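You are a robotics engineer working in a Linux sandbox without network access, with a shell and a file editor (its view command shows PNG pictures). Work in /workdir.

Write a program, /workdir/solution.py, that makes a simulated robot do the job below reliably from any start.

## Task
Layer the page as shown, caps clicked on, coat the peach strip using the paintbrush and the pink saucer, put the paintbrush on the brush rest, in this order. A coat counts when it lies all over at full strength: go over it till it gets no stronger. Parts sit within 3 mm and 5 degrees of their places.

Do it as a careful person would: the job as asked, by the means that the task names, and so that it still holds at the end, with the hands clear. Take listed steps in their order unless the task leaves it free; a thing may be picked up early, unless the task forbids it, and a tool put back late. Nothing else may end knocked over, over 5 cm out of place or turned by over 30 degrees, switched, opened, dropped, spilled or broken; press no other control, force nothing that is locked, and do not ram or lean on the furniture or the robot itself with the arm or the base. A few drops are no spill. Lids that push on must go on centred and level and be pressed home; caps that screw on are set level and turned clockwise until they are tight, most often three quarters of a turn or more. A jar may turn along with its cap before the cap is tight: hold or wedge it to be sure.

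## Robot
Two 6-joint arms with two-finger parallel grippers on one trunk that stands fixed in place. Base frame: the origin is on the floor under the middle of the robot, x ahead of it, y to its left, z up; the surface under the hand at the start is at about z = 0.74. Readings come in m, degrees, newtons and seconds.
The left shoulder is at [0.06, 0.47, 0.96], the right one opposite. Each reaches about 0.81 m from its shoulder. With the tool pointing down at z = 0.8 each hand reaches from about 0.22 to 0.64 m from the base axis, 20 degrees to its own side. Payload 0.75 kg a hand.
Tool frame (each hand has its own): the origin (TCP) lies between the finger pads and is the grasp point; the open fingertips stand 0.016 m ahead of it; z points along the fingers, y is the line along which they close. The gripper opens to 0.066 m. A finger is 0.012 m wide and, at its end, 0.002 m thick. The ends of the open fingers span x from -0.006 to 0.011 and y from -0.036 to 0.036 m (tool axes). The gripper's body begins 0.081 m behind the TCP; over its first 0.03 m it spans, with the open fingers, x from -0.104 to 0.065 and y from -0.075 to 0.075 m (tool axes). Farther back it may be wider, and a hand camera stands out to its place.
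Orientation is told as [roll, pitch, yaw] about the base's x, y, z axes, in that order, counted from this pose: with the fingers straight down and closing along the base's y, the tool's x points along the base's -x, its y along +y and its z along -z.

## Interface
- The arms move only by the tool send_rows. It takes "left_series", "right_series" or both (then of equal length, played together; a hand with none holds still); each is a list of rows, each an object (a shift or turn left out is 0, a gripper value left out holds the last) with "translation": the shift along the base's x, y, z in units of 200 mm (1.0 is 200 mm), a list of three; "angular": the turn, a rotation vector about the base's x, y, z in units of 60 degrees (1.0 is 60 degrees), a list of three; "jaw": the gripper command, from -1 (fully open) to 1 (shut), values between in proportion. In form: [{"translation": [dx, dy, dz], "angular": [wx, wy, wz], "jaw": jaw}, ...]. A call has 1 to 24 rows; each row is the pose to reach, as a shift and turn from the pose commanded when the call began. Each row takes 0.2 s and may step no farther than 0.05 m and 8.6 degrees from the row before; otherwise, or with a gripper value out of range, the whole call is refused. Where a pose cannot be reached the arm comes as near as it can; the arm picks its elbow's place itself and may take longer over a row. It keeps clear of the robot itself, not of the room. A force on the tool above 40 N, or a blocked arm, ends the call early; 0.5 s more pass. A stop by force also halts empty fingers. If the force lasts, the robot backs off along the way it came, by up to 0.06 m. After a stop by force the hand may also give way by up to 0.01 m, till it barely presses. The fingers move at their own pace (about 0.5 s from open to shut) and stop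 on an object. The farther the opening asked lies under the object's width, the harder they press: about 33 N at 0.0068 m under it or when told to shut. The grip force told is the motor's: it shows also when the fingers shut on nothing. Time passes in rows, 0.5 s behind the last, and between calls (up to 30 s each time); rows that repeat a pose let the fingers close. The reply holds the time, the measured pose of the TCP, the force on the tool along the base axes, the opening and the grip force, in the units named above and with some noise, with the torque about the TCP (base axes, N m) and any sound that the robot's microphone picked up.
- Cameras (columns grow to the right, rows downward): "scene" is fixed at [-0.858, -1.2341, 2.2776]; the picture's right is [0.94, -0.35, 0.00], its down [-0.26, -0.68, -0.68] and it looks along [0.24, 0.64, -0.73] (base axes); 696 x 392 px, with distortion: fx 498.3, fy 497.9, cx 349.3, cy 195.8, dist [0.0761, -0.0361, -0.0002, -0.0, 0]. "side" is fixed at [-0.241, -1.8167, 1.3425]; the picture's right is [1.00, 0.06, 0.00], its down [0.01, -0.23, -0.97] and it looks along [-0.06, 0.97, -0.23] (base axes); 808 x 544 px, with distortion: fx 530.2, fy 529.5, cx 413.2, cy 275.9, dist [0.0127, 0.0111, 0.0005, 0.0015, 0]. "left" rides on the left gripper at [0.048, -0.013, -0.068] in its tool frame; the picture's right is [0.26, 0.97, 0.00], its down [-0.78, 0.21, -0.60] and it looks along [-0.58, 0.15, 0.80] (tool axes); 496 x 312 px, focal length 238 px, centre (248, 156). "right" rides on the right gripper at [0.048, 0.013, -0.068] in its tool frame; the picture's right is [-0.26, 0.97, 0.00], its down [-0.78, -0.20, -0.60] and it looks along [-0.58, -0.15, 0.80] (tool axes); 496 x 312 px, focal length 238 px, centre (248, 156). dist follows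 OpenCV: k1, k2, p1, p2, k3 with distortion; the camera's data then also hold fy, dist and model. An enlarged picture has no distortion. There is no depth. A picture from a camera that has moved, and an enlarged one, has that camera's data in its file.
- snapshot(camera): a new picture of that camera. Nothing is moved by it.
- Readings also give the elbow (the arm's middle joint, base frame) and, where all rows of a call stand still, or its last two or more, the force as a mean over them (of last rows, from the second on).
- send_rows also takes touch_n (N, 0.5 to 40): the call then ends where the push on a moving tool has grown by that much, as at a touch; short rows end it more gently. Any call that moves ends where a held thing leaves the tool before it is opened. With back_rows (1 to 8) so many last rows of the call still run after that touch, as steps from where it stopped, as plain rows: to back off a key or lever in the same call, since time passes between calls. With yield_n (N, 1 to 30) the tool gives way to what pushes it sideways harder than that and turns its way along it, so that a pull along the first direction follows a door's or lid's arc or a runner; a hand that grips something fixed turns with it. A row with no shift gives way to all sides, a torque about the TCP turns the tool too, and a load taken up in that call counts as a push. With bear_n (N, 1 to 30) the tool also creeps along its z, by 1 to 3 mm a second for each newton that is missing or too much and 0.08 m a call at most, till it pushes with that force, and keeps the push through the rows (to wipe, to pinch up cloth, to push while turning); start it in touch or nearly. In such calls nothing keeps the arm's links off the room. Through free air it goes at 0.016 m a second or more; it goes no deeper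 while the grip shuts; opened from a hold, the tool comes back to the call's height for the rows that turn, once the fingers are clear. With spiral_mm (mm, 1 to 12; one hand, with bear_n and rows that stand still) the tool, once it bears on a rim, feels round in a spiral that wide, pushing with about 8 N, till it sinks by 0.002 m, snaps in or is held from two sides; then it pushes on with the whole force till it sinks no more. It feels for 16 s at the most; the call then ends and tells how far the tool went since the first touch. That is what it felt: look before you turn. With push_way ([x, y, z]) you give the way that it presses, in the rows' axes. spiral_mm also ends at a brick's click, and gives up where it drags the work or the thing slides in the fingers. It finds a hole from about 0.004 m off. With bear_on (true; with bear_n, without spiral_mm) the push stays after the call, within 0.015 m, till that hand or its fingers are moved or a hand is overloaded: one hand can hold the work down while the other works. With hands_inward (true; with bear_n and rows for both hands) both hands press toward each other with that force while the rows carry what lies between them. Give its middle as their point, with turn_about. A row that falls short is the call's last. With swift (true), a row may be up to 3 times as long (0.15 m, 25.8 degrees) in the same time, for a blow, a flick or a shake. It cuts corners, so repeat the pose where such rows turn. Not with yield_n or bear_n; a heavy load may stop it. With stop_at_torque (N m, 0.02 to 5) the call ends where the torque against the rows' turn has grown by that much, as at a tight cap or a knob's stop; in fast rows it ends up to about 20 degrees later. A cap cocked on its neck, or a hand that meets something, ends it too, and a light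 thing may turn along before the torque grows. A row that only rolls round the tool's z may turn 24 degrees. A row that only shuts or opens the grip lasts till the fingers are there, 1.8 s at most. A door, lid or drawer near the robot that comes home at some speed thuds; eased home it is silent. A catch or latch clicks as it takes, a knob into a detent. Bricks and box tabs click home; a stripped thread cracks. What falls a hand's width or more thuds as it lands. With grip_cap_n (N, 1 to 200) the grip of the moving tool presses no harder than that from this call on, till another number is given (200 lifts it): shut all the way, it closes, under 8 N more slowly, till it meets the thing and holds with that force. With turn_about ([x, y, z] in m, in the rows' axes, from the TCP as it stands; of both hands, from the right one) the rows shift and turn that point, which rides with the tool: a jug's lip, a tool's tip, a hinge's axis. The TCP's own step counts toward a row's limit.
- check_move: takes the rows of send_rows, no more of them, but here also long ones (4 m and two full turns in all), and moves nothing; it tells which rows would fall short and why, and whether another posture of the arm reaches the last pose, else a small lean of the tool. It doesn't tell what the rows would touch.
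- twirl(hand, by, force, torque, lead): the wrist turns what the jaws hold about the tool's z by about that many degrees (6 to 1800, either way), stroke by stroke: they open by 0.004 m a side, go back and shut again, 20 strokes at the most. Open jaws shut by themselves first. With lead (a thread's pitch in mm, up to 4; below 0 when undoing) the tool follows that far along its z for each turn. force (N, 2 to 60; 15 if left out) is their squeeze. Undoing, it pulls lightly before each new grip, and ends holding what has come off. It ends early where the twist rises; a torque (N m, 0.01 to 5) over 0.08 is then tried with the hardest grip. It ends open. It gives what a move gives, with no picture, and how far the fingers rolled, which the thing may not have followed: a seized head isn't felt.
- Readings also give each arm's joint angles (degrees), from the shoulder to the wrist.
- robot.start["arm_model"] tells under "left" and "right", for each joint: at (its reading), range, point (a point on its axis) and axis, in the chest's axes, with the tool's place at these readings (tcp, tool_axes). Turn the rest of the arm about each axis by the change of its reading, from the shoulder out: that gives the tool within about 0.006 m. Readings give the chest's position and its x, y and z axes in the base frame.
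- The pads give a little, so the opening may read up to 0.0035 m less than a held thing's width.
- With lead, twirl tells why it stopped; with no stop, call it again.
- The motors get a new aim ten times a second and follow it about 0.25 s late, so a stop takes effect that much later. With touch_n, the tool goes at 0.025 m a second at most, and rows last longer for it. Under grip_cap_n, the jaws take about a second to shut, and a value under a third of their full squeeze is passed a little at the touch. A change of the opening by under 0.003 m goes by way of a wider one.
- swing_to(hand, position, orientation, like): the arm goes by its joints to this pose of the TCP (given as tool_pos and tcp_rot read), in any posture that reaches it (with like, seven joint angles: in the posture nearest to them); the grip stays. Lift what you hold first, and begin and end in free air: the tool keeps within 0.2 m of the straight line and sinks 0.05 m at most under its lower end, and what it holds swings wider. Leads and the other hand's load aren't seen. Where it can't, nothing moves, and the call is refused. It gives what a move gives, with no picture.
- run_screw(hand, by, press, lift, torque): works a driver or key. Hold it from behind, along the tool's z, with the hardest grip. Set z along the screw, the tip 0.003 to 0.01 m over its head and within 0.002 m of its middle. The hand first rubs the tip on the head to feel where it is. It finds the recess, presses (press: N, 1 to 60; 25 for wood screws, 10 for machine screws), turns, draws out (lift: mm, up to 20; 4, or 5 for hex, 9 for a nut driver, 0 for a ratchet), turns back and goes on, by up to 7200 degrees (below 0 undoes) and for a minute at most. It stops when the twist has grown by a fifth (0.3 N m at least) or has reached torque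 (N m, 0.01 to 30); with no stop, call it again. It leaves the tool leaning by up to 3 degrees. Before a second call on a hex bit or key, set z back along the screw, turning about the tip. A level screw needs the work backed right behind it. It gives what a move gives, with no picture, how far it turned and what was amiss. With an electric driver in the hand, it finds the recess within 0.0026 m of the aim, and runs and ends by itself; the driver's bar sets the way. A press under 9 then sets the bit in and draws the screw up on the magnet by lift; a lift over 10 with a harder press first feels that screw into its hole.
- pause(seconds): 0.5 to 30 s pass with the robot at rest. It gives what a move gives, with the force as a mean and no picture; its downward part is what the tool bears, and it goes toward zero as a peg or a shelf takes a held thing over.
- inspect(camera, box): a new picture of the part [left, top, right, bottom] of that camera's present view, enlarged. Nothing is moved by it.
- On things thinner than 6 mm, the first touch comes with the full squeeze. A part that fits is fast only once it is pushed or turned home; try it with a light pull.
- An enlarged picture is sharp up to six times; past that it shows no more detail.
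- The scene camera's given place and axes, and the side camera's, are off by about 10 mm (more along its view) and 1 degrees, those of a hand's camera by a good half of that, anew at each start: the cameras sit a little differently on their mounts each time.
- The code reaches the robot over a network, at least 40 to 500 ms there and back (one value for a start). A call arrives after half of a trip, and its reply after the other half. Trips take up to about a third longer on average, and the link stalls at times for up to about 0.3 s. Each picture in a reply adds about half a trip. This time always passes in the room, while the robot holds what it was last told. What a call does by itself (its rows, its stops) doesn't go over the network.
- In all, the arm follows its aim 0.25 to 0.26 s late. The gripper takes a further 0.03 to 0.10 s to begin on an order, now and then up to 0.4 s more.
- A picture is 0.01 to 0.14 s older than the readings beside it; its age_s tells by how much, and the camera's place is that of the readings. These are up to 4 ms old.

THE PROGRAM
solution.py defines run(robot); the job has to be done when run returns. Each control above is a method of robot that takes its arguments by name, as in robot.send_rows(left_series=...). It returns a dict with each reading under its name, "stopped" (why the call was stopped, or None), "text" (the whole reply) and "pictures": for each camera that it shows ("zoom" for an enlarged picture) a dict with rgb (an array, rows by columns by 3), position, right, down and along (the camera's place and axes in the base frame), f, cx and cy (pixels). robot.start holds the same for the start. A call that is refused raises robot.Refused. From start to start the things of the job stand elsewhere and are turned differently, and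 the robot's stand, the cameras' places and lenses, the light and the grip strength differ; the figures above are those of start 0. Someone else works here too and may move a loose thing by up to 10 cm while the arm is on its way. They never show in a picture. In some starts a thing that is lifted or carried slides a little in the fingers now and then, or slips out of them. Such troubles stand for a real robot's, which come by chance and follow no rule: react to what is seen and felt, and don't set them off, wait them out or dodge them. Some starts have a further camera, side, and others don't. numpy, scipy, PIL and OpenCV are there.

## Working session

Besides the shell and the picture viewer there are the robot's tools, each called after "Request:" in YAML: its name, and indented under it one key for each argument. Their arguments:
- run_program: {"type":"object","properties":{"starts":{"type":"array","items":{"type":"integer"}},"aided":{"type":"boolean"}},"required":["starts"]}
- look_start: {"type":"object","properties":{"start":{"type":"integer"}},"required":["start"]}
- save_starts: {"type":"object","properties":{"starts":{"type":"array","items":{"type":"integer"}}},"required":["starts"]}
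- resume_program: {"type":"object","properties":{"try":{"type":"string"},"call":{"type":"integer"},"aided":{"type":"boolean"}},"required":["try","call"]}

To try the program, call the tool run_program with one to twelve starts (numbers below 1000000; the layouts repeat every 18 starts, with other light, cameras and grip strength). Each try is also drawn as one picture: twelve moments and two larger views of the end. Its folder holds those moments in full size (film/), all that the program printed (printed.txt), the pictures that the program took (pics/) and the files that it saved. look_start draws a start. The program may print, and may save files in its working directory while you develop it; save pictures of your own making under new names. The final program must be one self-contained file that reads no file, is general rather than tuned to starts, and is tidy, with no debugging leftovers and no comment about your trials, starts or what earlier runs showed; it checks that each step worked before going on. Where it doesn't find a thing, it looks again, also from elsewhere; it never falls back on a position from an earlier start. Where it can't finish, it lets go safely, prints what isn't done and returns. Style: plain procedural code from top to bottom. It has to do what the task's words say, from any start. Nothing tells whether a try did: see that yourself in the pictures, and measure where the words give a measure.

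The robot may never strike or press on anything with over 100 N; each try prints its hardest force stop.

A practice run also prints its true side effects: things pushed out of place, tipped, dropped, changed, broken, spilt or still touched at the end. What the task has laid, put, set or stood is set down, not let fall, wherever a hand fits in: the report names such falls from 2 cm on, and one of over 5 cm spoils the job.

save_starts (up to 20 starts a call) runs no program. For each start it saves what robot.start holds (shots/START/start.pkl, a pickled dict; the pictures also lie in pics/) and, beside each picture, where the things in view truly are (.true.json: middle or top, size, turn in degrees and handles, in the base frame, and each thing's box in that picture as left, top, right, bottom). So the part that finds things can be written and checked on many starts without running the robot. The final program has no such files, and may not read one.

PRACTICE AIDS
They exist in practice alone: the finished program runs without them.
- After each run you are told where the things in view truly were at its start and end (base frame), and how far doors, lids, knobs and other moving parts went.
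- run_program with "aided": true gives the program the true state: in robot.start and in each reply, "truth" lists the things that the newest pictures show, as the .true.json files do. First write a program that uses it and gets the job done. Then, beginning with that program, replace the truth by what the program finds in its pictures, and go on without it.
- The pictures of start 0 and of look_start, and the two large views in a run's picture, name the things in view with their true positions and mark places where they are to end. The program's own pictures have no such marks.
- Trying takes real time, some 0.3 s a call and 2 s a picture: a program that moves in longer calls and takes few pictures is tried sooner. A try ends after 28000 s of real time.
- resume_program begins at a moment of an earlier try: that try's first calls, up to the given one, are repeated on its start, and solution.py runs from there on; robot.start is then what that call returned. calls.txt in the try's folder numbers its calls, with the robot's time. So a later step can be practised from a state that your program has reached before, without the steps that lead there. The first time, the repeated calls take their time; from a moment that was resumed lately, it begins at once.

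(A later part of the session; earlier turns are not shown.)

```bash
cd /workdir; cat src/30_*.py src/40_*.py
```

```text
# ---------------------------------------------------------------- pictures

CUES = {"page": (0, 0, 0.7), "board": (-0.8, -0.8, 1.0), "blue": (-0.8, 0, 0.8), "peach": (0.9, 0, -0.35),
        "black": (0, -0.3, -0.7), "finger": (-0.4, -0.4, -0.2),
        "handle": (0.1, 0, 0.6), "ferrule": (0.1, 0, 0.6), "paint": (0.4, -1.0, 0.6), "bristles": (0.5, -1.0, 0.5)}


def view_of(arm, picture):
    axes = Rotation.from_matrix(np.array([picture["right"], picture["down"], picture["along"]]).T).as_matrix()
    told = pose(picture["position"], axes) @ inverse(arm.told_mount)
    rgb = cv2.GaussianBlur(picture["rgb"].astype(np.float32), (0, 0), 0.7)
    view = Record(arm=arm, rgb=rgb, f=picture["f"], centre=np.array([picture["cx"], picture["cy"]]) - 0.5,
                  q=backward(arm.side, shifted(told, -arm.base)), width=opening(arm), cues={})
    return place_view(view)


def place_view(view):
    """Work out where the camera was, and what its own fingers hide."""
    view.tool = tool_at(view.arm, view.q)
    view.eye = view.tool @ view.arm.mount
    if view.arm.held:
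        view.arm.held.pose = view.tool @ inverse(view.arm.grip)
    hidden = np.zeros(view.rgb.shape[:2], np.uint8)
    for side in (-1, 1):
        for parts in ((FINGER_TIP, FINGER_WAIST), (FINGER_WAIST, FINGER_ROOT)):
            fill(hidden, view, carry(view.tool, finger_points(view.width, side, *parts)))
    view.fingers = cv2.dilate(hidden, np.ones((7, 7))) > 0
    return view


def look(arm, at=None, span=0.1):
    """A picture of the hand's camera; with at, one enlarged to show that span around that place."""
    if at is None:
        reply = world.robot.snapshot(camera=arm.name)
    else:
        seen = carry(inverse(where(arm) @ arm.mount), at)
        half = np.clip(arm.focal * span / seen[2], 84, 496) / 2 * np.array([1, 312 / 496])
        middle = np.clip(arm.focal * seen[:2] / seen[2] + [248, 156], half, [496, 312] - half)
        reply = world.robot.inspect(camera=arm.name, box=[int(v) for v in np.r_[middle - half, middle + half]])
    return view_of(arm, next(iter(reply["pictures"].values())))


def project(view, points):
    seen = carry(inverse(view.eye), points)
    return view.f * seen[..., :2] / np.maximum(seen[..., 2:], MM) + view.centre


def depth(view, points):
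    return (np.asarray(points) - view.eye[:3, 3]) @ view.eye[:3, 2]


def in_picture(view, pixels, margin=1):
    return ((pixels >= margin) & (pixels <= np.array(view.rgb.shape[1::-1]) - 1 - margin)).all(-1)


def sample(image, pixels, order=1):
    return map_coordinates(image, [pixels[..., 1], pixels[..., 0]], order=order, mode="nearest")


def fill(mask, view, points):
    points = points[depth(view, points) > 0.008]
    if len(points) > 2:
        cv2.fillConvexPoly(mask, cv2.convexHull(project(view, points).round().astype(np.int32)), 1)
    return mask


def from_above(view, xs, ys, height):
    """The picture spread on a level grid (rows along x), and where it shows that level."""
    grid = np.dstack([*np.meshgrid(xs, ys, indexing="ij"), np.full((len(xs), len(ys)), height)])
    pixels = project(view, grid).astype(np.float32)
    shown = in_picture(view, pixels) & (depth(view, grid) > 0.02) & ~sample(view.fingers, pixels, 0)
    return cv2.remap(view.rgb, pixels[..., 0], pixels[..., 1], cv2.INTER_LINEAR), shown


def brassiness(rgb):
    return (rgb[..., 1] - rgb[..., 2]) / (rgb[..., 1] + 12)


def warmth(view, points):
    """How much more red than blue these points look, as far as the view shows them."""
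    pixels = project(view, points)
    pixels = pixels[in_picture(view, pixels) & ~sample(view.fingers, pixels, 0) & (depth(view, points) > 0.02)]
    return np.log((sample(view.rgb[..., 0], pixels) + 5) / (sample(view.rgb[..., 2], pixels) + 5))


def cue(view, kind):
    """A picture in which things of that kind are brighter than what is around them."""
    if kind not in view.cues:
        if kind in ("handle", "ferrule"):
            view.cues[kind] = 0.7 * view.rgb.min(-1)
        elif kind == "bristles":
            view.cues[kind] = 150 * view.rgb @ np.float32(CUES[kind]) / (view.rgb[..., 1] + 30)
        elif kind in CUES:
            view.cues[kind] = view.rgb @ np.float32(CUES[kind])
        else:
            view.cues[kind] = 100 * brassiness(view.rgb).clip(0.1, 0.52)
    return view.cues[kind]


def outline(view, points, spacing):
    """Points along the silhouette of a convex thing, with their pixels and outward normals."""
    points = points[depth(view, points) > 0.015]
    if len(points) < 4:
        return np.zeros((0, 3)), np.zeros((0, 2)), np.zeros((0, 2))
    ring = cv2.convexHull(project(view, points).astype(np.float32), returnPoints=False)[:, 0]
    corners = points[np.r_[ring, ring[0]]]
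    pixels, depths = project(view, corners), depth(view, corners)
    sides = np.diff(pixels, axis=0)
    run = np.r_[0, np.cumsum(norm(sides))]
    at = np.arange(spacing / 2, run[-1], spacing)
    i = np.searchsorted(run, at) - 1
    t = ((at - run[i]) / norm(sides)[i])[:, None]
    deep = t * depths[i, None] / (t * depths[i, None] + (1 - t) * depths[i + 1, None])
    found = pixels[i] + t * sides[i]
    keep = in_picture(view, found, 3)
    normals = sides[i, ::-1] * [1, -1] / norm(sides)[i, None]
    return (corners[i] + deep * (corners[i + 1] - corners[i]))[keep], found[keep], normals[keep]


def behind(view, points, things):
    """Which of these points lie behind the box around one of the things."""
    hidden = np.zeros(len(points), bool)
    for thing in things:
        into = inverse(thing.pose)
        eye = carry(into, view.eye[:3, 3])
        rays = carry(into, points) - eye + 1e-9
        bounds = np.array([thing.points.min(0) - [MM, MM, 0], thing.points.max(0) + [MM, MM, 0]])
        cuts = (bounds[:, None] - eye) / rays
        enter, leave = cuts.min(0).max(1), cuts.max(0).min(1)
        hidden |= (enter < leave) & (enter < 1 - 0.7 * MM / norm(rays)) & (leave > 0)
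    return hidden


def trace(view, thing, frame, reach, covers):
    """Seek the thing's edges within reach (pixels) of its silhouette at that pose.

    Returns the silhouette's points, the pixels found for them, their normals and all points that were sought.
    """
    points, pixels, normals = outline(view, carry(frame, thing.points), 4)
    if thing.kind == "finger":
        free = carry(inverse(frame), points)[:, 2] > FINGER_WAIST[0, 2] + 2 * MM
    else:
        back = carry(thing.pose @ inverse(frame), points)
        free = ~sample(view.fingers, pixels, 0) & ~behind(view, back, [c for c in covers if c is not thing])
    if thing in world.strips:
        rise = thing.points[:, 2].max() - carry(inverse(frame), points)[:, 2:]
        free &= ((pixels - project(view, points + rise * frame[:3, 2])) * normals).sum(1) < 1
    points, pixels, normals = points[free], pixels[free], normals[free]
    steps = np.arange(-reach - 1, reach + 1.1, 0.5)
    across = sample(cue(view, thing.kind), pixels[:, None] + steps[:, None] * normals[:, None])
    across = np.maximum.accumulate(across[:, ::-1], axis=1)[:, ::-1]
    if thing.kind not in CUES and reach < 6:
        across = np.minimum(across, across[:, -1:] + 22)
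    drop = across[:, :-2] - across[:, 2:]
    best = drop.argmax(1) if len(drop) else np.zeros(0, int)
    i = np.flatnonzero((best > 0) & (best < drop.shape[1] - 1) & (drop.max(1, initial=0) > (4 if thing.kind in CUES else 1.5)))
    before, peak, after = (drop[i, best[i] + k] for k in (-1, 0, 1))
    out = steps[best[i] + 1] + 0.25 * (before - after) / (before - 2 * peak + after - 1e-6)
    return points[i], pixels[i] + out[:, None] * normals[i], normals[i], points


def align(pairs, frame, doubt, reach, covers=()):
    """Move things as one, about frame and within doubt, till their outlines fit; pairs holds (view, thing).

    Returns the move, its information matrix, and the edge points sought and those that fit, with their count and share.
    """
    moved = np.eye(4)
    for reach in [reach] + [r for r in (30, 20, 13, 9, 6, 4, 3, 2) if r <= reach]:
        traces = [(view, *trace(view, thing, moved @ thing.pose, reach, covers)) for view, thing in pairs]
        traces = [(view, carry(inverse(moved), points), *rest) for view, points, *rest in traces]
        for _ in range(4):
            misses, slopes, now = [], [], moved @ frame
            for view, points, pixels, normals, _ in traces:
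                points = carry(moved, points)
                shown = project(view, points)
                inward = -((shown - view.centre) * normals).sum(1, keepdims=True)
                pull = np.hstack([view.f * normals, inward]) / depth(view, points)[:, None]
                pull = pull @ view.eye[:3, :3].T @ now[:3, :3]
                misses.append(((pixels - shown) * normals).sum(1))
                slopes.append(np.hstack([pull, np.cross(carry(inverse(now), points), pull)]))
            misses, slopes = np.concatenate(misses), np.vstack(slopes)
            weights = 1 / (1 + (misses / (0.3 + reach / 6)) ** 2)
            information = slopes.T @ (slopes * weights[:, None])
            step = np.linalg.solve(information + np.diag(doubt ** -2),
                                   slopes.T @ (weights * misses) - difference(frame, now) / doubt ** 2)
            moved = now @ nudge(step) @ inverse(frame)
    fitting = carry(moved, np.vstack([found[1] for found in traces]))[abs(misses) < 1]
    sought = np.vstack([found[-1] for found in traces])
    return Record(moved=moved, information=information, fitting=fitting, sought=sought,
                  count=len(fitting), share=len(fitting) / max(1, len(sought)))


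def locate(views, thing, frame, doubt, reach, about=None):
    """Fit one thing to the views, from that pose on. The result also holds its pose and whether it is seen there."""
    parts = [body(kind, frame, points) for kind, points in PARTS.get(thing.kind, [(thing.kind, thing.points)])]
    pairs = [(view, part) for view in views for part in parts]
    fit = align(pairs, frame if about is None else about, doubt, reach, solids(thing))
    fit.pose, fit.seen = fit.moved @ frame, fit.count > 15 and fit.share > (0.35 if thing is world.right.held is world.brush else 0.45)
    if thing.kind in STRIP_WIDTH and thing not in (world.left.held, world.right.held):
        fitting, sought = (sum(abs(carry(inverse(fit.pose), points)[:, 0]) > STRIP_LENGTH / 2 - 0.3 * MM)
                           for points in (fit.fitting, fit.sought))
        fit.seen = fit.seen and fitting > 0.35 * sought
    return fit

# ---------------------------------------------------------------- calibration

TOUR = {"left": ((-0.12, 0.36, 0.22, 0, -15), (-0.14, 0.25, 0.20, 0, -10), (-0.13, 0.10, 0.13, 35, 5), (-0.07, 0.14, 0.13, -50, 15),
                 (0.0, 0.04, 0.22, -25, 0), (-0.08, 0.02, 0.12, -45, 30), (-0.14, 0.02, 0.2, -15, -15)),
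        "right": ((-0.13, -0.05, 0.22, 10, -12), (-0.13, -0.06, 0.11, -20, 5), (-0.07, -0.07, 0.12, 50, 25),
                  (0.08, -0.12, 0.2, 25, -10), (0.02, -0.26, 0.2, 80, -20), (0.08, -0.38, 0.22, 0, -20),
                  (-0.13, -0.42, 0.22, 0, -20), (-0.17, -0.47, 0.18, 60, -25), (-0.13, -0.24, 0.22, 0, -20))}


def find_board(view):
    """Match the pattern of page and strips to the view. Returns the move from where it was expected."""
    cell = 0.005
    xs, ys = np.arange(-0.4, 0.9, cell), np.arange(-0.9, 0.9, cell)
    top, shown = from_above(view, xs, ys, PAGE_TOP)
    red, green, blue = cv2.split(cv2.blur(top, (3, 3)))
    level = np.median(green[shown]) if shown.any() else 128
    classes = np.dstack([blue - red > 8, (blue > level) & (abs(red - blue) < 0.16 * red),
                         (green < level) & (red > blue) & (red < 1.75 * blue)])
    classes = ((classes - 0.4) * shown[..., None]).astype(np.float32)
    best = (-np.inf, None)
    for yaw in np.arange(-18, 19, 3) * DEG:
        pattern = np.zeros((110, 190, 3), np.float32)
        layers = [(world.board, (0, 0, 0.4)), (world.page, (0, 1, 0))]
        for thing, weight in layers + [(s, (2 * (s.kind == "blue"), 0, 0)) for s in world.strips]:
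            cells = carry(pose(rotation=rz(yaw)) @ thing.pose, thing.points)[:, 1::-1] / cell + [95, 55]
            cv2.fillConvexPoly(pattern, cv2.convexHull(cells.round().astype(np.int32)), weight)
        _, score, _, (column, row) = cv2.minMaxLoc(cv2.matchTemplate(classes, pattern, cv2.TM_CCORR))
        if score > best[0]:
            best = (score, pose([xs[row + 55], ys[column + 95], 0], rz(yaw)))
    return best[1]


def landmarks():
    loose = (world.left.held, world.right.held)
    return [world.board, world.page] + [s for s in world.strips if s.kind != "black" and not s.lost and s not in loose]


def sight(view, reach=6, doubt=spread(3, 1), least=60):
    """Find the camera's true pose from the landmarks, and calibrate the arm anew with it."""
    fit = align([(view, thing) for thing in landmarks()], view.eye, doubt, reach, [world.board, world.page, *world.strips])
    if fit.count < least or fit.share < 0.35:
        return False
    unsure = np.linalg.inv(fit.information / 4 + np.diag(doubt ** -2))
    view.arm.sightings.append((view.q, inverse(fit.moved) @ view.eye, unsure))
    calibrate(view.arm)
    place_view(view)
    return True


def calibrate(arm):
    """Fit the joints' offsets, the shoulder's place and the camera's mount to all sightings, the newest above all."""
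    weights = [np.linalg.inv(np.linalg.cholesky(unsure + np.diag(spread(0.5, 0.12) ** 2)))
               for _, _, unsure in arm.sightings[:-1]]
    weights.append(np.linalg.inv(np.linalg.cholesky(arm.sightings[-1][2] + np.diag(spread(0.15, 0.06) ** 2))))
    height = arm.base[2] - TABLE_HEIGHT

    seen_mount, mount_weight = arm.seen_mount

    def misses(x):
        mount = seen_mount @ nudge(x[9:])
        found = [weight @ difference(eye, shifted(forward(arm.side, q + x[:6]), x[6:9]) @ mount)
                 for (q, eye, _), weight in zip(arm.sightings, weights)]
        return np.r_[np.concatenate(found), x[:6] / (3 * DEG), (x[8] - height) / 0.005, mount_weight @ x[9:]]

    x, trust = np.r_[arm.offsets, arm.shoulder, difference(seen_mount, arm.mount)], np.ones(6 * len(weights) + 13)
    for _ in range(6):
        now = misses(x)
        slopes = np.array([misses(x + step) - now for step in np.eye(len(x)) * 1e-5]).T / 1e-5
        step = np.linalg.lstsq(slopes * trust[:, None], -now * trust, rcond=None)[0]
        x = x + step
        trust[:-13] = np.repeat((1 + (misses(x)[:-13].reshape(-1, 6) ** 2).sum(1) / 20) ** -0.5, 6)
        if abs(step).max() < 1e-4 and trust.min() > 0.7:
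            break
    arm.offsets, arm.shoulder, arm.mount = x[:6], x[6:9], seen_mount @ nudge(x[9:])


def fit_mount(arm, views):
    """Find where the camera sits on the hand from the outlines of the fingers at several openings."""
    best = None
    for shift in np.vstack([np.zeros(3), np.eye(3), -np.eye(3)]) * 8 * MM:
        arm.mount = shifted(arm.told_mount, shift)
        pairs = [(place_view(view), body("finger", view.tool, finger_points(view.width, side, FINGER_TIP, FINGER_WAIST)))
                 for view in views for side in (-1, 1)]
        fit = align(pairs, views[0].eye, spread(8, 0.7), 30)
        if best is None or fit.count > best[0].count:
            best = (fit, inverse(views[0].tool) @ inverse(fit.moved) @ views[0].eye)
        if fit.share > 0.85:
            break
    fit, arm.mount = best
    arm.seen_mount = (arm.mount, np.linalg.cholesky(fit.information + np.diag(spread(8, 0.7) ** -2)).T)
    return fit.share > 0.7


def find_self(arm, view):
    """A sighting for an arm that isn't calibrated yet."""
    if arm.sightings and sight(view, 13, spread(20, 3), 80):
        return True
    view.eye = inverse(find_board(view)) @ view.eye
    return sight(view, 13, spread(30, 6), 100)


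def tour(arm):
    """Views of this arm's half of the table, from several sides."""
    make_way(arm)
    arm.jaw, views = arm.jaw if arm.held else WIDEST, []
    for x, y, z, yaw, pitch in TOUR[arm.name]:
        travel(arm, within_reach(arm, hand_pose([x, y, z], yaw * DEG, pitch * DEG)))
        views.append(look(arm))
        find_self(arm, views[-1])
    return [place_view(view) for view in views]


def calibrate_arm(arm):
    """Find the board and the arm's own errors. Returns the views taken on the way."""
    make_way(arm)
    for ahead, across in ((0.27, 0.42), (0.33, 0.42), (0.27, 0.28), (0.33, 0.55), (0.22, 0.5)):
        travel(arm, hand_pose(arm.shoulder + [ahead, across * arm.side, 0.0]))
        views = []
        for width in (0.012, 0.038, WIDEST):
            set_jaw(arm, width)
            views.append(look(arm))
        if fit_mount(arm, views) and find_self(arm, place_view(views[-1])):
            break
    else:
        raise Trouble("the %s camera doesn't find the board" % arm.name)
    views = views[-1:] + tour(arm)
    if len(arm.sightings) < 4:
        raise Trouble("the %s camera loses sight of the board" % arm.name)
    page = carry(world.page.pose, 0.8 * world.page.points)
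    arm.white = np.median(np.concatenate([warmth(place_view(view), page) for view in views]))
    return views
```

```bash
cd /workdir; cat src/50_*.py src/60_*.py src/70_*.py
```

```text
# ---------------------------------------------------------------- finding things

def sight_line(view, pixel, heights, above):
    """Where the ray through this pixel first comes that near to the ground."""
    ray = view.eye[:3, :3] @ np.r_[(pixel - view.centre) / view.f, 1]
    points = view.eye[:3, 3] + np.arange(0.03, 0.6, 0.001)[:, None] * ray / norm(ray)
    low = np.flatnonzero(height_over(heights, points) < above)
    return points[low[0]] if len(low) else None


def floor():
    """The height of what a cap may stand on."""
    return relief(world.brush, world.saucer, *world.caps, *world.posts, *world.fixtures[1:])[0]


def on_table(place):
    return -0.28 < place[0] < 0.26 and -0.63 < place[1] < 0.6 and place[2] < 0.06


def brass_spots(view):
    """Places in this view where there may be a loose cap."""
    heights, brass = floor(), brassiness(view.rgb)
    around = cv2.medianBlur((brass.clip(0, 1) * 255).astype(np.uint8), 41) / 255
    mask = cv2.morphologyEx(np.uint8((brass > 0.42) & (brass > around + 0.1) & ~view.fingers), cv2.MORPH_CLOSE, np.ones((5, 5)))
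    _, _, stats, middles = cv2.connectedComponentsWithStats(mask)
    spots = []
    for (_, _, wide, high, area), middle in zip(stats[1:], middles[1:]):
        place = sight_line(view, middle, heights, 6.5 * MM)
        if place is not None and on_table(place) and min(norm(p.pose[:2, 3] - place[:2]) for p in world.posts) > 0.011:
            size = view.f * 0.014 / depth(view, place)
            if size > 8 and area > 0.15 * size ** 2 and max(wide, high) < 3 * size:
                spots.append(place)
    return spots


def face_shades(view, frame, height, radii):
    """The brightness of a cap's face on rings of these radii."""
    pixels = project(view, carry(frame, turned([(r, height) for r in radii])))
    return np.log(sample(view.rgb[..., 1], pixels) + 10).reshape(len(radii), -1)


def fit_cap(view, place):
    """The cap near that place, be it upright, lying or upside down; None if there is none."""
    grounds = np.unique(height_at(floor(), place + turned(((0, 0), (6, 0)), 8)))
    ray = (place - view.eye[:3, 3]) / norm(place - view.eye[:3, 3])
    attitudes = [(np.eye(3), 6, 0.5), (ry(np.pi), 6, 0.5)] + [(rz(a * DEG) @ ry(np.pi / 2), 7, 15) for a in range(0, 360, 30)]
    best, best_score = None, -np.inf
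    for ground, (rotation, height, turning) in product(grounds, attitudes):
        middle = place + ray * (ground + height * MM - place[2]) / ray[2]
        cap = body("cap", pose(middle, rotation), CAP, checked=True)
        fit = locate([view], cap, cap.pose, np.r_[4 * MM, 4 * MM, 0.7 * MM, DEG, DEG, turning * DEG], 13, pose(middle))
        cap.pose, cap.lost = fit.pose, not fit.seen
        facing = ray @ cap.pose[:3, 2]
        face = -6 if facing > 0 else 4.8
        rim = np.mean(np.ptp(face_shades(view, cap.pose, face, (6.1, 7, 7.9)), axis=0) > 0.08)
        flat = face_shades(view, cap.pose, face, (4.7, 5.4))
        inner = face_shades(view, cap.pose, face, (2.4, 3, 3.3, 3.6))
        hole = np.mean(flat.min(0) - inner.min(0) > 0.1 + 2 * np.ptp(flat, axis=0))
        score = fit.share + 0.15 * rim + np.clip(1.5 * facing, -0.5, 0.5) * (hole - 0.35) - 0.35 * np.clip(-1.5 * facing, 0, 0.5)
        if score > best_score and (rotation[2, 2] > -0.5 or hole > 0.5):
            best, best_score = cap, score
    return None if best.lost else best


def likely_poses(views, kind, length, width, height, count):
    """Where a level bar of that size and kind stands out best in the views."""
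    cell, half = 0.002, 340
    xs = ys = cell * np.arange(-half, half)
    rows = abs(xs) < 0.3
    total, weight = np.zeros((2, len(xs), len(ys)), np.float32)
    for view in views:
        top, shown = from_above(view, xs[rows], ys, height)
        near = shown / (((xs[rows, None] - view.eye[0, 3]) ** 2 + (ys - view.eye[1, 3]) ** 2 + 0.02) ** 3).astype(np.float32)
        top = top @ np.float32(CUES[kind])
        total[rows] += near * (abs(top - cv2.blur(top, (7, 7))) if kind == "black" else top)
        weight[rows] += near
    image = np.where(weight > 0, total / (weight + 1e-9), total.sum() / (weight.sum() + 1e-9)).astype(np.float32)
    long, wide, found = round(length / cell), round(width / cell), []
    for yaw in np.arange(0, np.pi, 4 * DEG) if length > width else [0]:
        to_board = cv2.getRotationMatrix2D((half, half), yaw / DEG, 1)
        level = cv2.warpAffine(image, to_board, image.shape, flags=cv2.WARP_INVERSE_MAP | cv2.INTER_LINEAR, borderMode=cv2.BORDER_REPLICATE)
        sides, ends = cv2.blur(level, (3, long)), cv2.blur(level, (wide, 3))
        sides = np.maximum(np.roll(sides, wide // 2 + 4, 1), np.roll(sides, -(wide // 2) - 4, 1))
        ends = np.maximum(np.roll(ends, long // 2 + 4, 0), np.roll(ends, -(long // 2) - 4, 0))
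        score = cv2.blur(level, (wide, long)) - 0.8 * sides - 0.2 * ends
        for _ in range(count):
            _, best, _, (column, row) = cv2.minMaxLoc(score)
            cv2.circle(score, (column, row), 15, -np.inf, -1)
            found.append((best, pose(rz(yaw) @ [xs[row], ys[column], height], rz(yaw))))
    poses = []
    for _, frame in sorted(found, key=lambda pair: -pair[0]):
        if on_table(frame[:3, 3]) and all(norm(frame[:3, 3] - other[:3, 3]) > 0.03 for other in poses):
            poses.append(frame)
    return poses[:count]


def lay_flat(brush):
    """A brush that is seen about flat on level ground, its rest or the supports, lies exactly so."""
    axis = np.linspace([-0.09, 0, 0], [0.09, 0, 0], 7)
    grounds = height_at(floor(), carry(brush.pose, axis))
    heights = [(grounds[0] + 6.8 * MM, 1.2 * DEG)] * int(np.ptp(grounds) < MM) + [(seat[2, 3], 0) for seat in (ON_REST, ON_SUPPORTS) if lies_on(brush, seat)]
    for height, slope in heights:
        flat = brush_pose([*brush.pose[:2, 3], height], bearing(brush.pose[:, 0]), slope)
        if norm(carry(flat, axis) - carry(brush.pose, axis)).max() < 0.007:
            brush.pose = flat


def lies_on(brush, seat):
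    supports = np.array([[-0.046, 0, 0], [0.044, 0, 0]])
    return (abs(carry(brush.pose, supports) - carry(seat, supports)) < [0.025, 0.008, 0.007]).all()


def hue_shares(views, strip, frame):
    """How much of a strip's face at that pose has the right hue in these views, piece by piece along it."""
    shares, (low, high) = [], STRIP_WARMTH[strip.kind]
    for x in np.linspace(-0.086, 0.086, 8):
        piece = carry(frame, block((0.024, STRIP_WIDTH[strip.kind] - 0.008, 0), 0.004) + [x, 0, LAYER])
        hues = np.concatenate([warmth(view, piece) - view.arm.white for view in views])
        shares += [np.mean((hues > low) & (hues < high))] if len(hues) else []
    return np.array(shares or [0])


def strip_fits(strip, views):
    """Fits of a strip to the views: where it stands out, where it was, and on posts or supports, flat or on edge."""
    frames = [frame for height in (0.016, 0.034)
              for frame in likely_poses(views, strip.kind, STRIP_LENGTH, STRIP_WIDTH[strip.kind], height, 5)]
    frames = [pose(frame[:3, 3] - LAYER * UP, rz(wrap(bearing(frame[:, 0]), np.pi))) for frame in frames]
    frames += [pose([0, y, PAGE_TOP + 2 * LAYER]) for y in (-POST_Y, 0, POST_Y)] + [pose([0, y, PAGE_TOP]) for _, y in SUPPLY]
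    fits, doubt = [], np.r_[8 * MM, 6 * MM, 8 * MM, 10 * DEG, 4 * DEG, 4 * DEG]
    for frame, roll in product(frames + [strip.pose], (0, -20, 20)):
        if hue_shares(views, strip, frame).mean() > 0.6:
            fit = locate(views, strip, frame @ pose(rotation=rx(roll * DEG)), doubt, 13)
            fit = locate(views, strip, fit.pose, doubt / 2, 6)
            fit.count *= (hue_shares(views, strip, fit.pose).min() - 0.35) / (0.1 + norm((fit.pose - strip.pose)[:2, 3])) / (2 + tilt(fit.pose))
            fits += [fit] * int(carry(fit.pose, strip.points)[:, 2].min() > -0.004)
    return fits


def find(thing, views):
    """Seek a strip, the brush or the saucer all over these views."""
    if thing is world.brush:
        doubt = np.r_[12 * MM, 5 * MM, 8 * MM, 5 * DEG, 8 * DEG, 4 * DEG]
        fits = [locate(views, thing, frame @ pose(rotation=rz(way)), doubt, 13)
                for frame in likely_poses(views, "handle", 0.19, 0.012, 0.024, 3) for way in (0, np.pi)]
    elif thing is world.saucer:
        doubt = np.r_[8 * MM, 8 * MM, 5 * MM, 8 * DEG, 8 * DEG, 0.1 * DEG]
        fits = [locate(views, thing, shifted(frame, -4 * MM * UP), doubt, 13)
                for frame in likely_poses(views, "paint", 0.056, 0.056, 0.018, 1)]
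    else:
        fits = strip_fits(thing, views)
    twins = [other for other in things() if other.kind == thing.kind and other is not thing]
    fits = [fit for fit in fits if fit.seen and fit.count > 0 and all(norm(twin.pose[:2, 3] - fit.pose[:2, 3]) > 0.025 for twin in twins)]
    if fits:
        thing.pose, thing.lost = max(fits, key=lambda fit: fit.count).pose, False
        if thing is world.brush:
            lay_flat(thing)
    return bool(fits)


def nearer_arm(place):
    return min(world.left, world.right, key=lambda arm: norm(place[:2] - arm.shoulder[:2]))


def look_at(arm, place, distance, way=0):
    """A picture from that far off, as steep as can be, with the hand turned by about way degrees.

    An empty hand looks between its fingers, a full one past them.
    """
    ray = arm.mount[:3, :3] @ [0.5, -0.4, 1] if arm.held else np.array([0, 0, 0.016]) - arm.mount[:3, 3]
    aim = pose(-arm.mount[:3, 3] - distance * ray / norm(ray))
    arm.jaw = arm.jaw if arm.held else WIDEST
    heights, points, outward = relief(arm.held)[-1], laden_hand(arm), bearing(place - arm.shoulder)
    for yaw, pitch in sorted(product(range(-150, 151, 30), range(-25, 40, 10)), key=lambda pair: abs(pair[0] - way) / 5 + pair[1]):
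        tool = hand_pose(place, outward + yaw * DEG, pitch * DEG) @ aim
        if slack(arm, tool) > 0 and height_over(heights, carry(tool, points)).min() > 0.01:
            break
    else:
        tool = within_reach(arm, hand_pose(place + distance * UP, outward))
    make_way(arm)
    travel(arm, tool)
    view = look(arm)
    sight(view)
    return view


def look_around(place):
    return [look_at(nearer_arm(place), place + [0, by, 0], 0.27, way) for by, way in ((0, 0), (0.08, 60), (-0.08, -60))]


def seek(thing):
    """Find a lost thing again: around its last place, or else anywhere on the table."""
    if thing.lost and not find(thing, look_around(thing.pose[:3, 3])):
        if not any(find(thing, tour(arm)) for arm in (world.right, world.left)):
            raise Trouble("the %s isn't to be found" % NAMES[thing.kind])


def loose_caps():
    return [cap for cap in world.caps if all(post.cap is not cap for post in world.posts)]


def note_caps(views):
    """Note where the views show brass that isn't accounted for, the most often seen first."""
    spots = np.array([spot for view in views for spot in brass_spots(view)])
    for near in sorted((spots[norm(spots - spot) < 0.012] for spot in spots), key=len, reverse=True):
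        place = np.median(near, axis=0)
        if all(norm(cap.pose[:2, 3] - place[:2]) > 0.013 for cap in world.caps):
            world.caps.append(body("cap", pose(place), CAP, checked=False))


def check_cap(cap):
    """Look closely at what seems to be a cap. It is put right or struck off."""
    place = cap.pose[:3, 3]
    arm, found = nearer_arm(place), None
    spots = [spot for spot in brass_spots(look_at(arm, place, 0.16)) if norm(spot - place) < 0.02]
    world.caps.remove(cap)
    if spots:
        place = min(spots, key=lambda spot: norm(spot - place))
        found = fit_cap(look(arm, place), place)
    if found and all(norm(other.pose[:3, 3] - found.pose[:3, 3]) > 0.008 for other in world.caps if other.checked):
        world.caps.append(found)


# ---------------------------------------------------------------- picking and placing

def grasp(point, yaw, pitch, lowest):
    """The tool's pose with the pads' middle line through point and the fingertips' lowest corner at that height."""
    tool = hand_pose(point, yaw, pitch) @ pose([-PAD_MIDDLE, 0, 0])
    return tool @ pose([0, 0, (carry(tool, FINGER_TIP)[:, 2].min() - lowest) / np.cos(pitch)])


def ease(arm, tool, points, heights):
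    """How easily the hand, given by these points, comes down to that pose: up to 2; minus infinity if it can't.

    A pose like one at which something has failed counts less.
    """
    spare = slack(arm, tool)
    if spare > 0:
        spare = min(spare, slack(arm, shifted(tool, HOVER * UP)))
    free = room(heights, carry(tool, points)) if spare > 0 else -1
    if free < 0:
        return -np.inf
    failures = sum(abs((failed - tool)[:3] * [1, 1, 1, 15]).max() < 0.2 for failed in world.failures)
    return 0.8 * np.sqrt(min(spare / (15 * DEG), 1)) + 1.2 * np.sqrt(min(free / (6 * MM), 1)) - 0.6 * failures


def best(plans):
    return max((plan for plan in plans if plan and plan.score > -np.inf), key=lambda plan: plan.score, default=None)


def see_before_gripping(arm, thing):
    """Find the thing under the hand. Returns how it lies off the pose it was thought to have."""
    view, place = look(arm), thing.pose[:3, 3]
    sight(view)
    if thing.kind == "cap":
        turning = 8 if abs(thing.pose[2, 2]) < 0.5 else 0.1
        fit = locate([look(arm, place)], thing, thing.pose, np.r_[3 * MM, 3 * MM, 0.15 * MM, 0.1 * DEG, 0.1 * DEG, turning * DEG], 20, pose(place))
    else:
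        doubt = np.r_[3 * MM, 3 * MM, 0.4 * MM, DEG, 0.3 * DEG, 1.5 * DEG] if thing is world.brush else spread(3, 1.5)
        fit = locate([view], thing, thing.pose, doubt, 9)
    if not fit.seen:
        thing.lost = True
        raise Setback("the %s has moved" % NAMES[thing.kind])
    return fit.moved


def take(plan):
    """Pick up plan.thing with plan.arm at plan.tool, coming with the fingers plan.width apart."""
    arm, thing = plan.arm, plan.thing
    make_way(arm)
    arm.jaw = max(plan.width, 0.038)
    travel(arm, shifted(plan.tool, HOVER * UP))
    moved = see_before_gripping(arm, thing)
    thing.pose, tool = moved @ thing.pose, moved @ plan.tool
    if norm(tool[:3, 3] - plan.tool[:3, 3]) > 8 * MM:
        raise Setback("the %s has moved" % NAMES[thing.kind])
    arm.jaw = plan.width
    world.failures.append(plan.tool)
    move(arm, shifted(tool, 0.012 * UP), step=0.01)
    if settle(arm, shifted(tool, 0.012 * UP), 2 * MM, FINGER_TIP) > 6 * MM:
        raise Setback("the hand doesn't get to the " + NAMES[thing.kind])
    move(arm, tool, step=0.005)
    settle(arm, tool, MM, FINGER_TIP, 3)
    if push(arm) > TOUCH:
        send(arm, [command_for(arm, told_joints(arm), AT_REST)])
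    set_jaw(arm, 0, 10 if thing.kind in STRIP_WIDTH else 200)
    if abs(opening(arm) + 0.002 - WIDTH[thing.kind]) > 0.005:
        thing.lost = True
        let_go(arm, plan.width)
        raise Setback("the fingers missed the " + NAMES[thing.kind])
    world.failures.pop()
    arm.held, arm.source = thing, Record(pose=thing.pose, tool=tool, width=plan.width)
    arm.grip = inverse(thing.pose) @ tool @ pose(difference(tool, where(arm))[:3] * [1, 0, 1])


def fit_grip(arm, view, grips, pivot, doubt):
    """Find how the held thing sits in the fingers: near one of these grips, but for a slip about the pivot (tool's frame)."""
    thing, tool, fits = arm.held, where(arm), []
    for grip, (more, reach) in product(grips, ((0.5, 9), (1, 20), (2, 30))):
        fit = locate([view], thing, tool @ inverse(grip), doubt * more, reach, tool @ pivot)
        fit.score = fit.count - 1.5 * norm(difference(tool @ pivot, fit.moved @ tool @ pivot) / doubt) ** 2
        fits.append(fit)
    fit = best(fit for fit in fits if fit.seen)
    if not fit:
        raise Setback("the %s sits badly in the fingers" % NAMES[thing.kind])
    thing.pose, arm.grip = fit.pose, inverse(fit.pose) @ tool


def see_held(arm, slides=(0,)):
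    """Look at a strip or a cap in the fingers, allowing for these slides along its x. Returns the view."""
    view = look(arm)
    sight(view)
    if arm.held.kind == "cap":
        view = look(arm, arm.held.pose[:3, 3] - 0.015 * UP)
    fit_grip(arm, view, [shifted(arm.grip, [by, 0, 0]) for by in slides], pose(), np.array([3 * MM, 0.6 * MM, 3 * MM, DEG, 4 * DEG, DEG]))
    return view


def let_go(arm, width):
    """Open the fingers to that width and draw them up and clear, along their pads."""
    if arm.held:
        arm.held.pose, arm.held = where(arm) @ inverse(arm.grip), None
    set_jaw(arm, width)
    across = where(arm)[:3, 1]
    move(arm, within_reach(arm, shifted(where(arm), HOVER * (UP - across[2] * across))), step=0.012)


def set_down(arm, tool, width):
    """Carry what is held till the tool is at that pose, and let go of it."""
    travel(arm, shifted(tool, 0.012 * UP))
    settle(arm, shifted(tool, 0.012 * UP), 2 * MM)
    move(arm, tool, step=0.004)
    let_go(arm, width)


def put_back(arm):
    """Set what is held down where it came from."""
    thing = arm.held
    if thing:
        laying = thing is world.brush and plan_laying(arm.source.pose, arm.grip, relief(thing))
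        set_down(arm, laying.tool if laying else shifted(arm.source.tool, 2 * MM * UP), arm.source.width)
        thing.lost = True


def keep_trying(step, *arguments):
    """Do the step; after a setback, empty the hands and begin it again."""
    for attempt in range(8):
        try:
            for arm in (world.left, world.right) if attempt else ():
                put_back(arm)
            return step(*arguments)
        except Setback as setback:
            reason = str(setback)
    raise Trouble(reason)


# ---------------------------------------------------------------- the strips

def lies_at(strip, frame):
    """Whether the strip lies flat at that pose; on posts it can't be off by just a little."""
    gaps = abs(carry(strip.pose, strip.points) - carry(frame, strip.points))
    return (gaps < [0.004, 0.003, 0.003]).all()


def plan_strip(strip, source, seat):
    """The best way to take the strip from the source pose to the seat, or None."""
    width = min(WIDEST, STRIP_WIDTH[strip.kind] + 0.014)
    heights, points, plans = relief(strip), hand_points(width), []
    for arm, x, pitch, deep in product((world.left, world.right), (-0.073, -0.03, 0.0, 0.04), range(0, 51, 10), (1, 0)):
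        lowest = -(1.2 + 4.8 * np.sin(pitch * DEG)) * MM if deep else 0.7 * MM
        grip, drop = grasp([x, 0, LAYER / 2], 0, pitch * DEG, lowest), 1.2 * MM - min(lowest, -0.8 * MM)
        score = ease(arm, source @ grip, points, heights) + ease(arm, shifted(seat @ grip, drop * UP), points, heights)
        score += 2 * deep - abs(pitch - 10) / (40 if deep else 15) - 8 * x - norm(source[:2, 3] - seat[:2, 3])
        plans.append(Record(score=score, arm=arm, thing=strip, tool=source @ grip, width=width, seat=seat, drop=drop))
    return best(plans)


def move_strip(plan):
    """Take a strip and lower it to its seat, its holes over the posts."""
    arm, strip, seat = plan.arm, plan.thing, plan.seat
    take(plan)
    tops = [post.pose[2, 3] + POST_FREE for post in world.posts if abs(post.pose[1, 3] - seat[1, 3]) < 0.01]
    for attempt in range(4):
        travel(arm, shifted(seat @ arm.grip, (0.05 - seat[2, 3]) * UP))
        see_held(arm, (0, -7 * MM, 7 * MM) if attempt else (0,))
        holes = carry(inverse(arm.grip), [[-POST_X, 0, 0], [POST_X, 0, 0]])
        settle(arm, shifted(seat @ arm.grip, (max(tops, default=0.03) + 0.003 - seat[2, 3]) * UP), points=holes)
        move(arm, shifted(seat @ arm.grip, plan.drop * UP), step=0.004)
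        if carry(where(arm), holes)[:, 2].max() < seat[2, 3] + plan.drop + 0.004:
            break
        move(arm, shifted(where(arm), 0.02 * UP), step=0.01)
    else:
        raise Setback("the %s doesn't go over its posts" % NAMES[strip.kind])
    let_go(arm, min(WIDEST, STRIP_WIDTH[strip.kind] + 0.010))
    strip.lost, view = True, look(arm)
    sight(view)
    fit = locate([view], strip, seat, spread(3, 1.5), 9)
    strip.pose = fit.pose
    if not (fit.seen and lies_at(strip, seat)):
        raise Setback("the %s doesn't lie in its place" % NAMES[strip.kind])
    strip.pose, strip.lost = seat, False


def lay_layer(level):
    """Lay the strips of one layer. Where no one arm reaches all the way, a strip goes by way of another place."""
    kind, places = LAYERS[level]
    strips = [strip for strip in world.strips if strip.kind == kind]
    seats = [pose([0, y, PAGE_TOP + level * LAYER]) for y in places]
    for _ in range(8):
        for strip in strips:
            seek(strip)
        empty = [seat for seat in seats if not any(lies_at(strip, seat) for strip in strips)]
        loose = [strip for strip in strips if not any(lies_at(strip, seat) for seat in seats)]
        if not empty:
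            return
        stops = [pose([0, y, PAGE_TOP]) for _, y in SUPPLY] + [pose([0, y, seats[0][2, 3]]) for y in (-POST_Y, POST_Y)]
        stops = [stop for stop in stops if (height_over(relief(*world.posts)[0], carry(stop, strips[0].points)) > -MM).all()]
        plan = (best(plan_strip(strip, strip.pose, seat) for strip, seat in product(loose, empty))
                or best(plan_strip(strip, strip.pose, empty[0]) for strip in strips if strip not in loose)
                or best(plan_strip(strip, strip.pose, stop) for strip, stop in product(loose, stops)
                        if plan_strip(strip, stop, empty[0])))
        if not plan:
            break
        move_strip(plan)
    raise Trouble("no arm can bring the %s to its place" % NAMES[kind])
```

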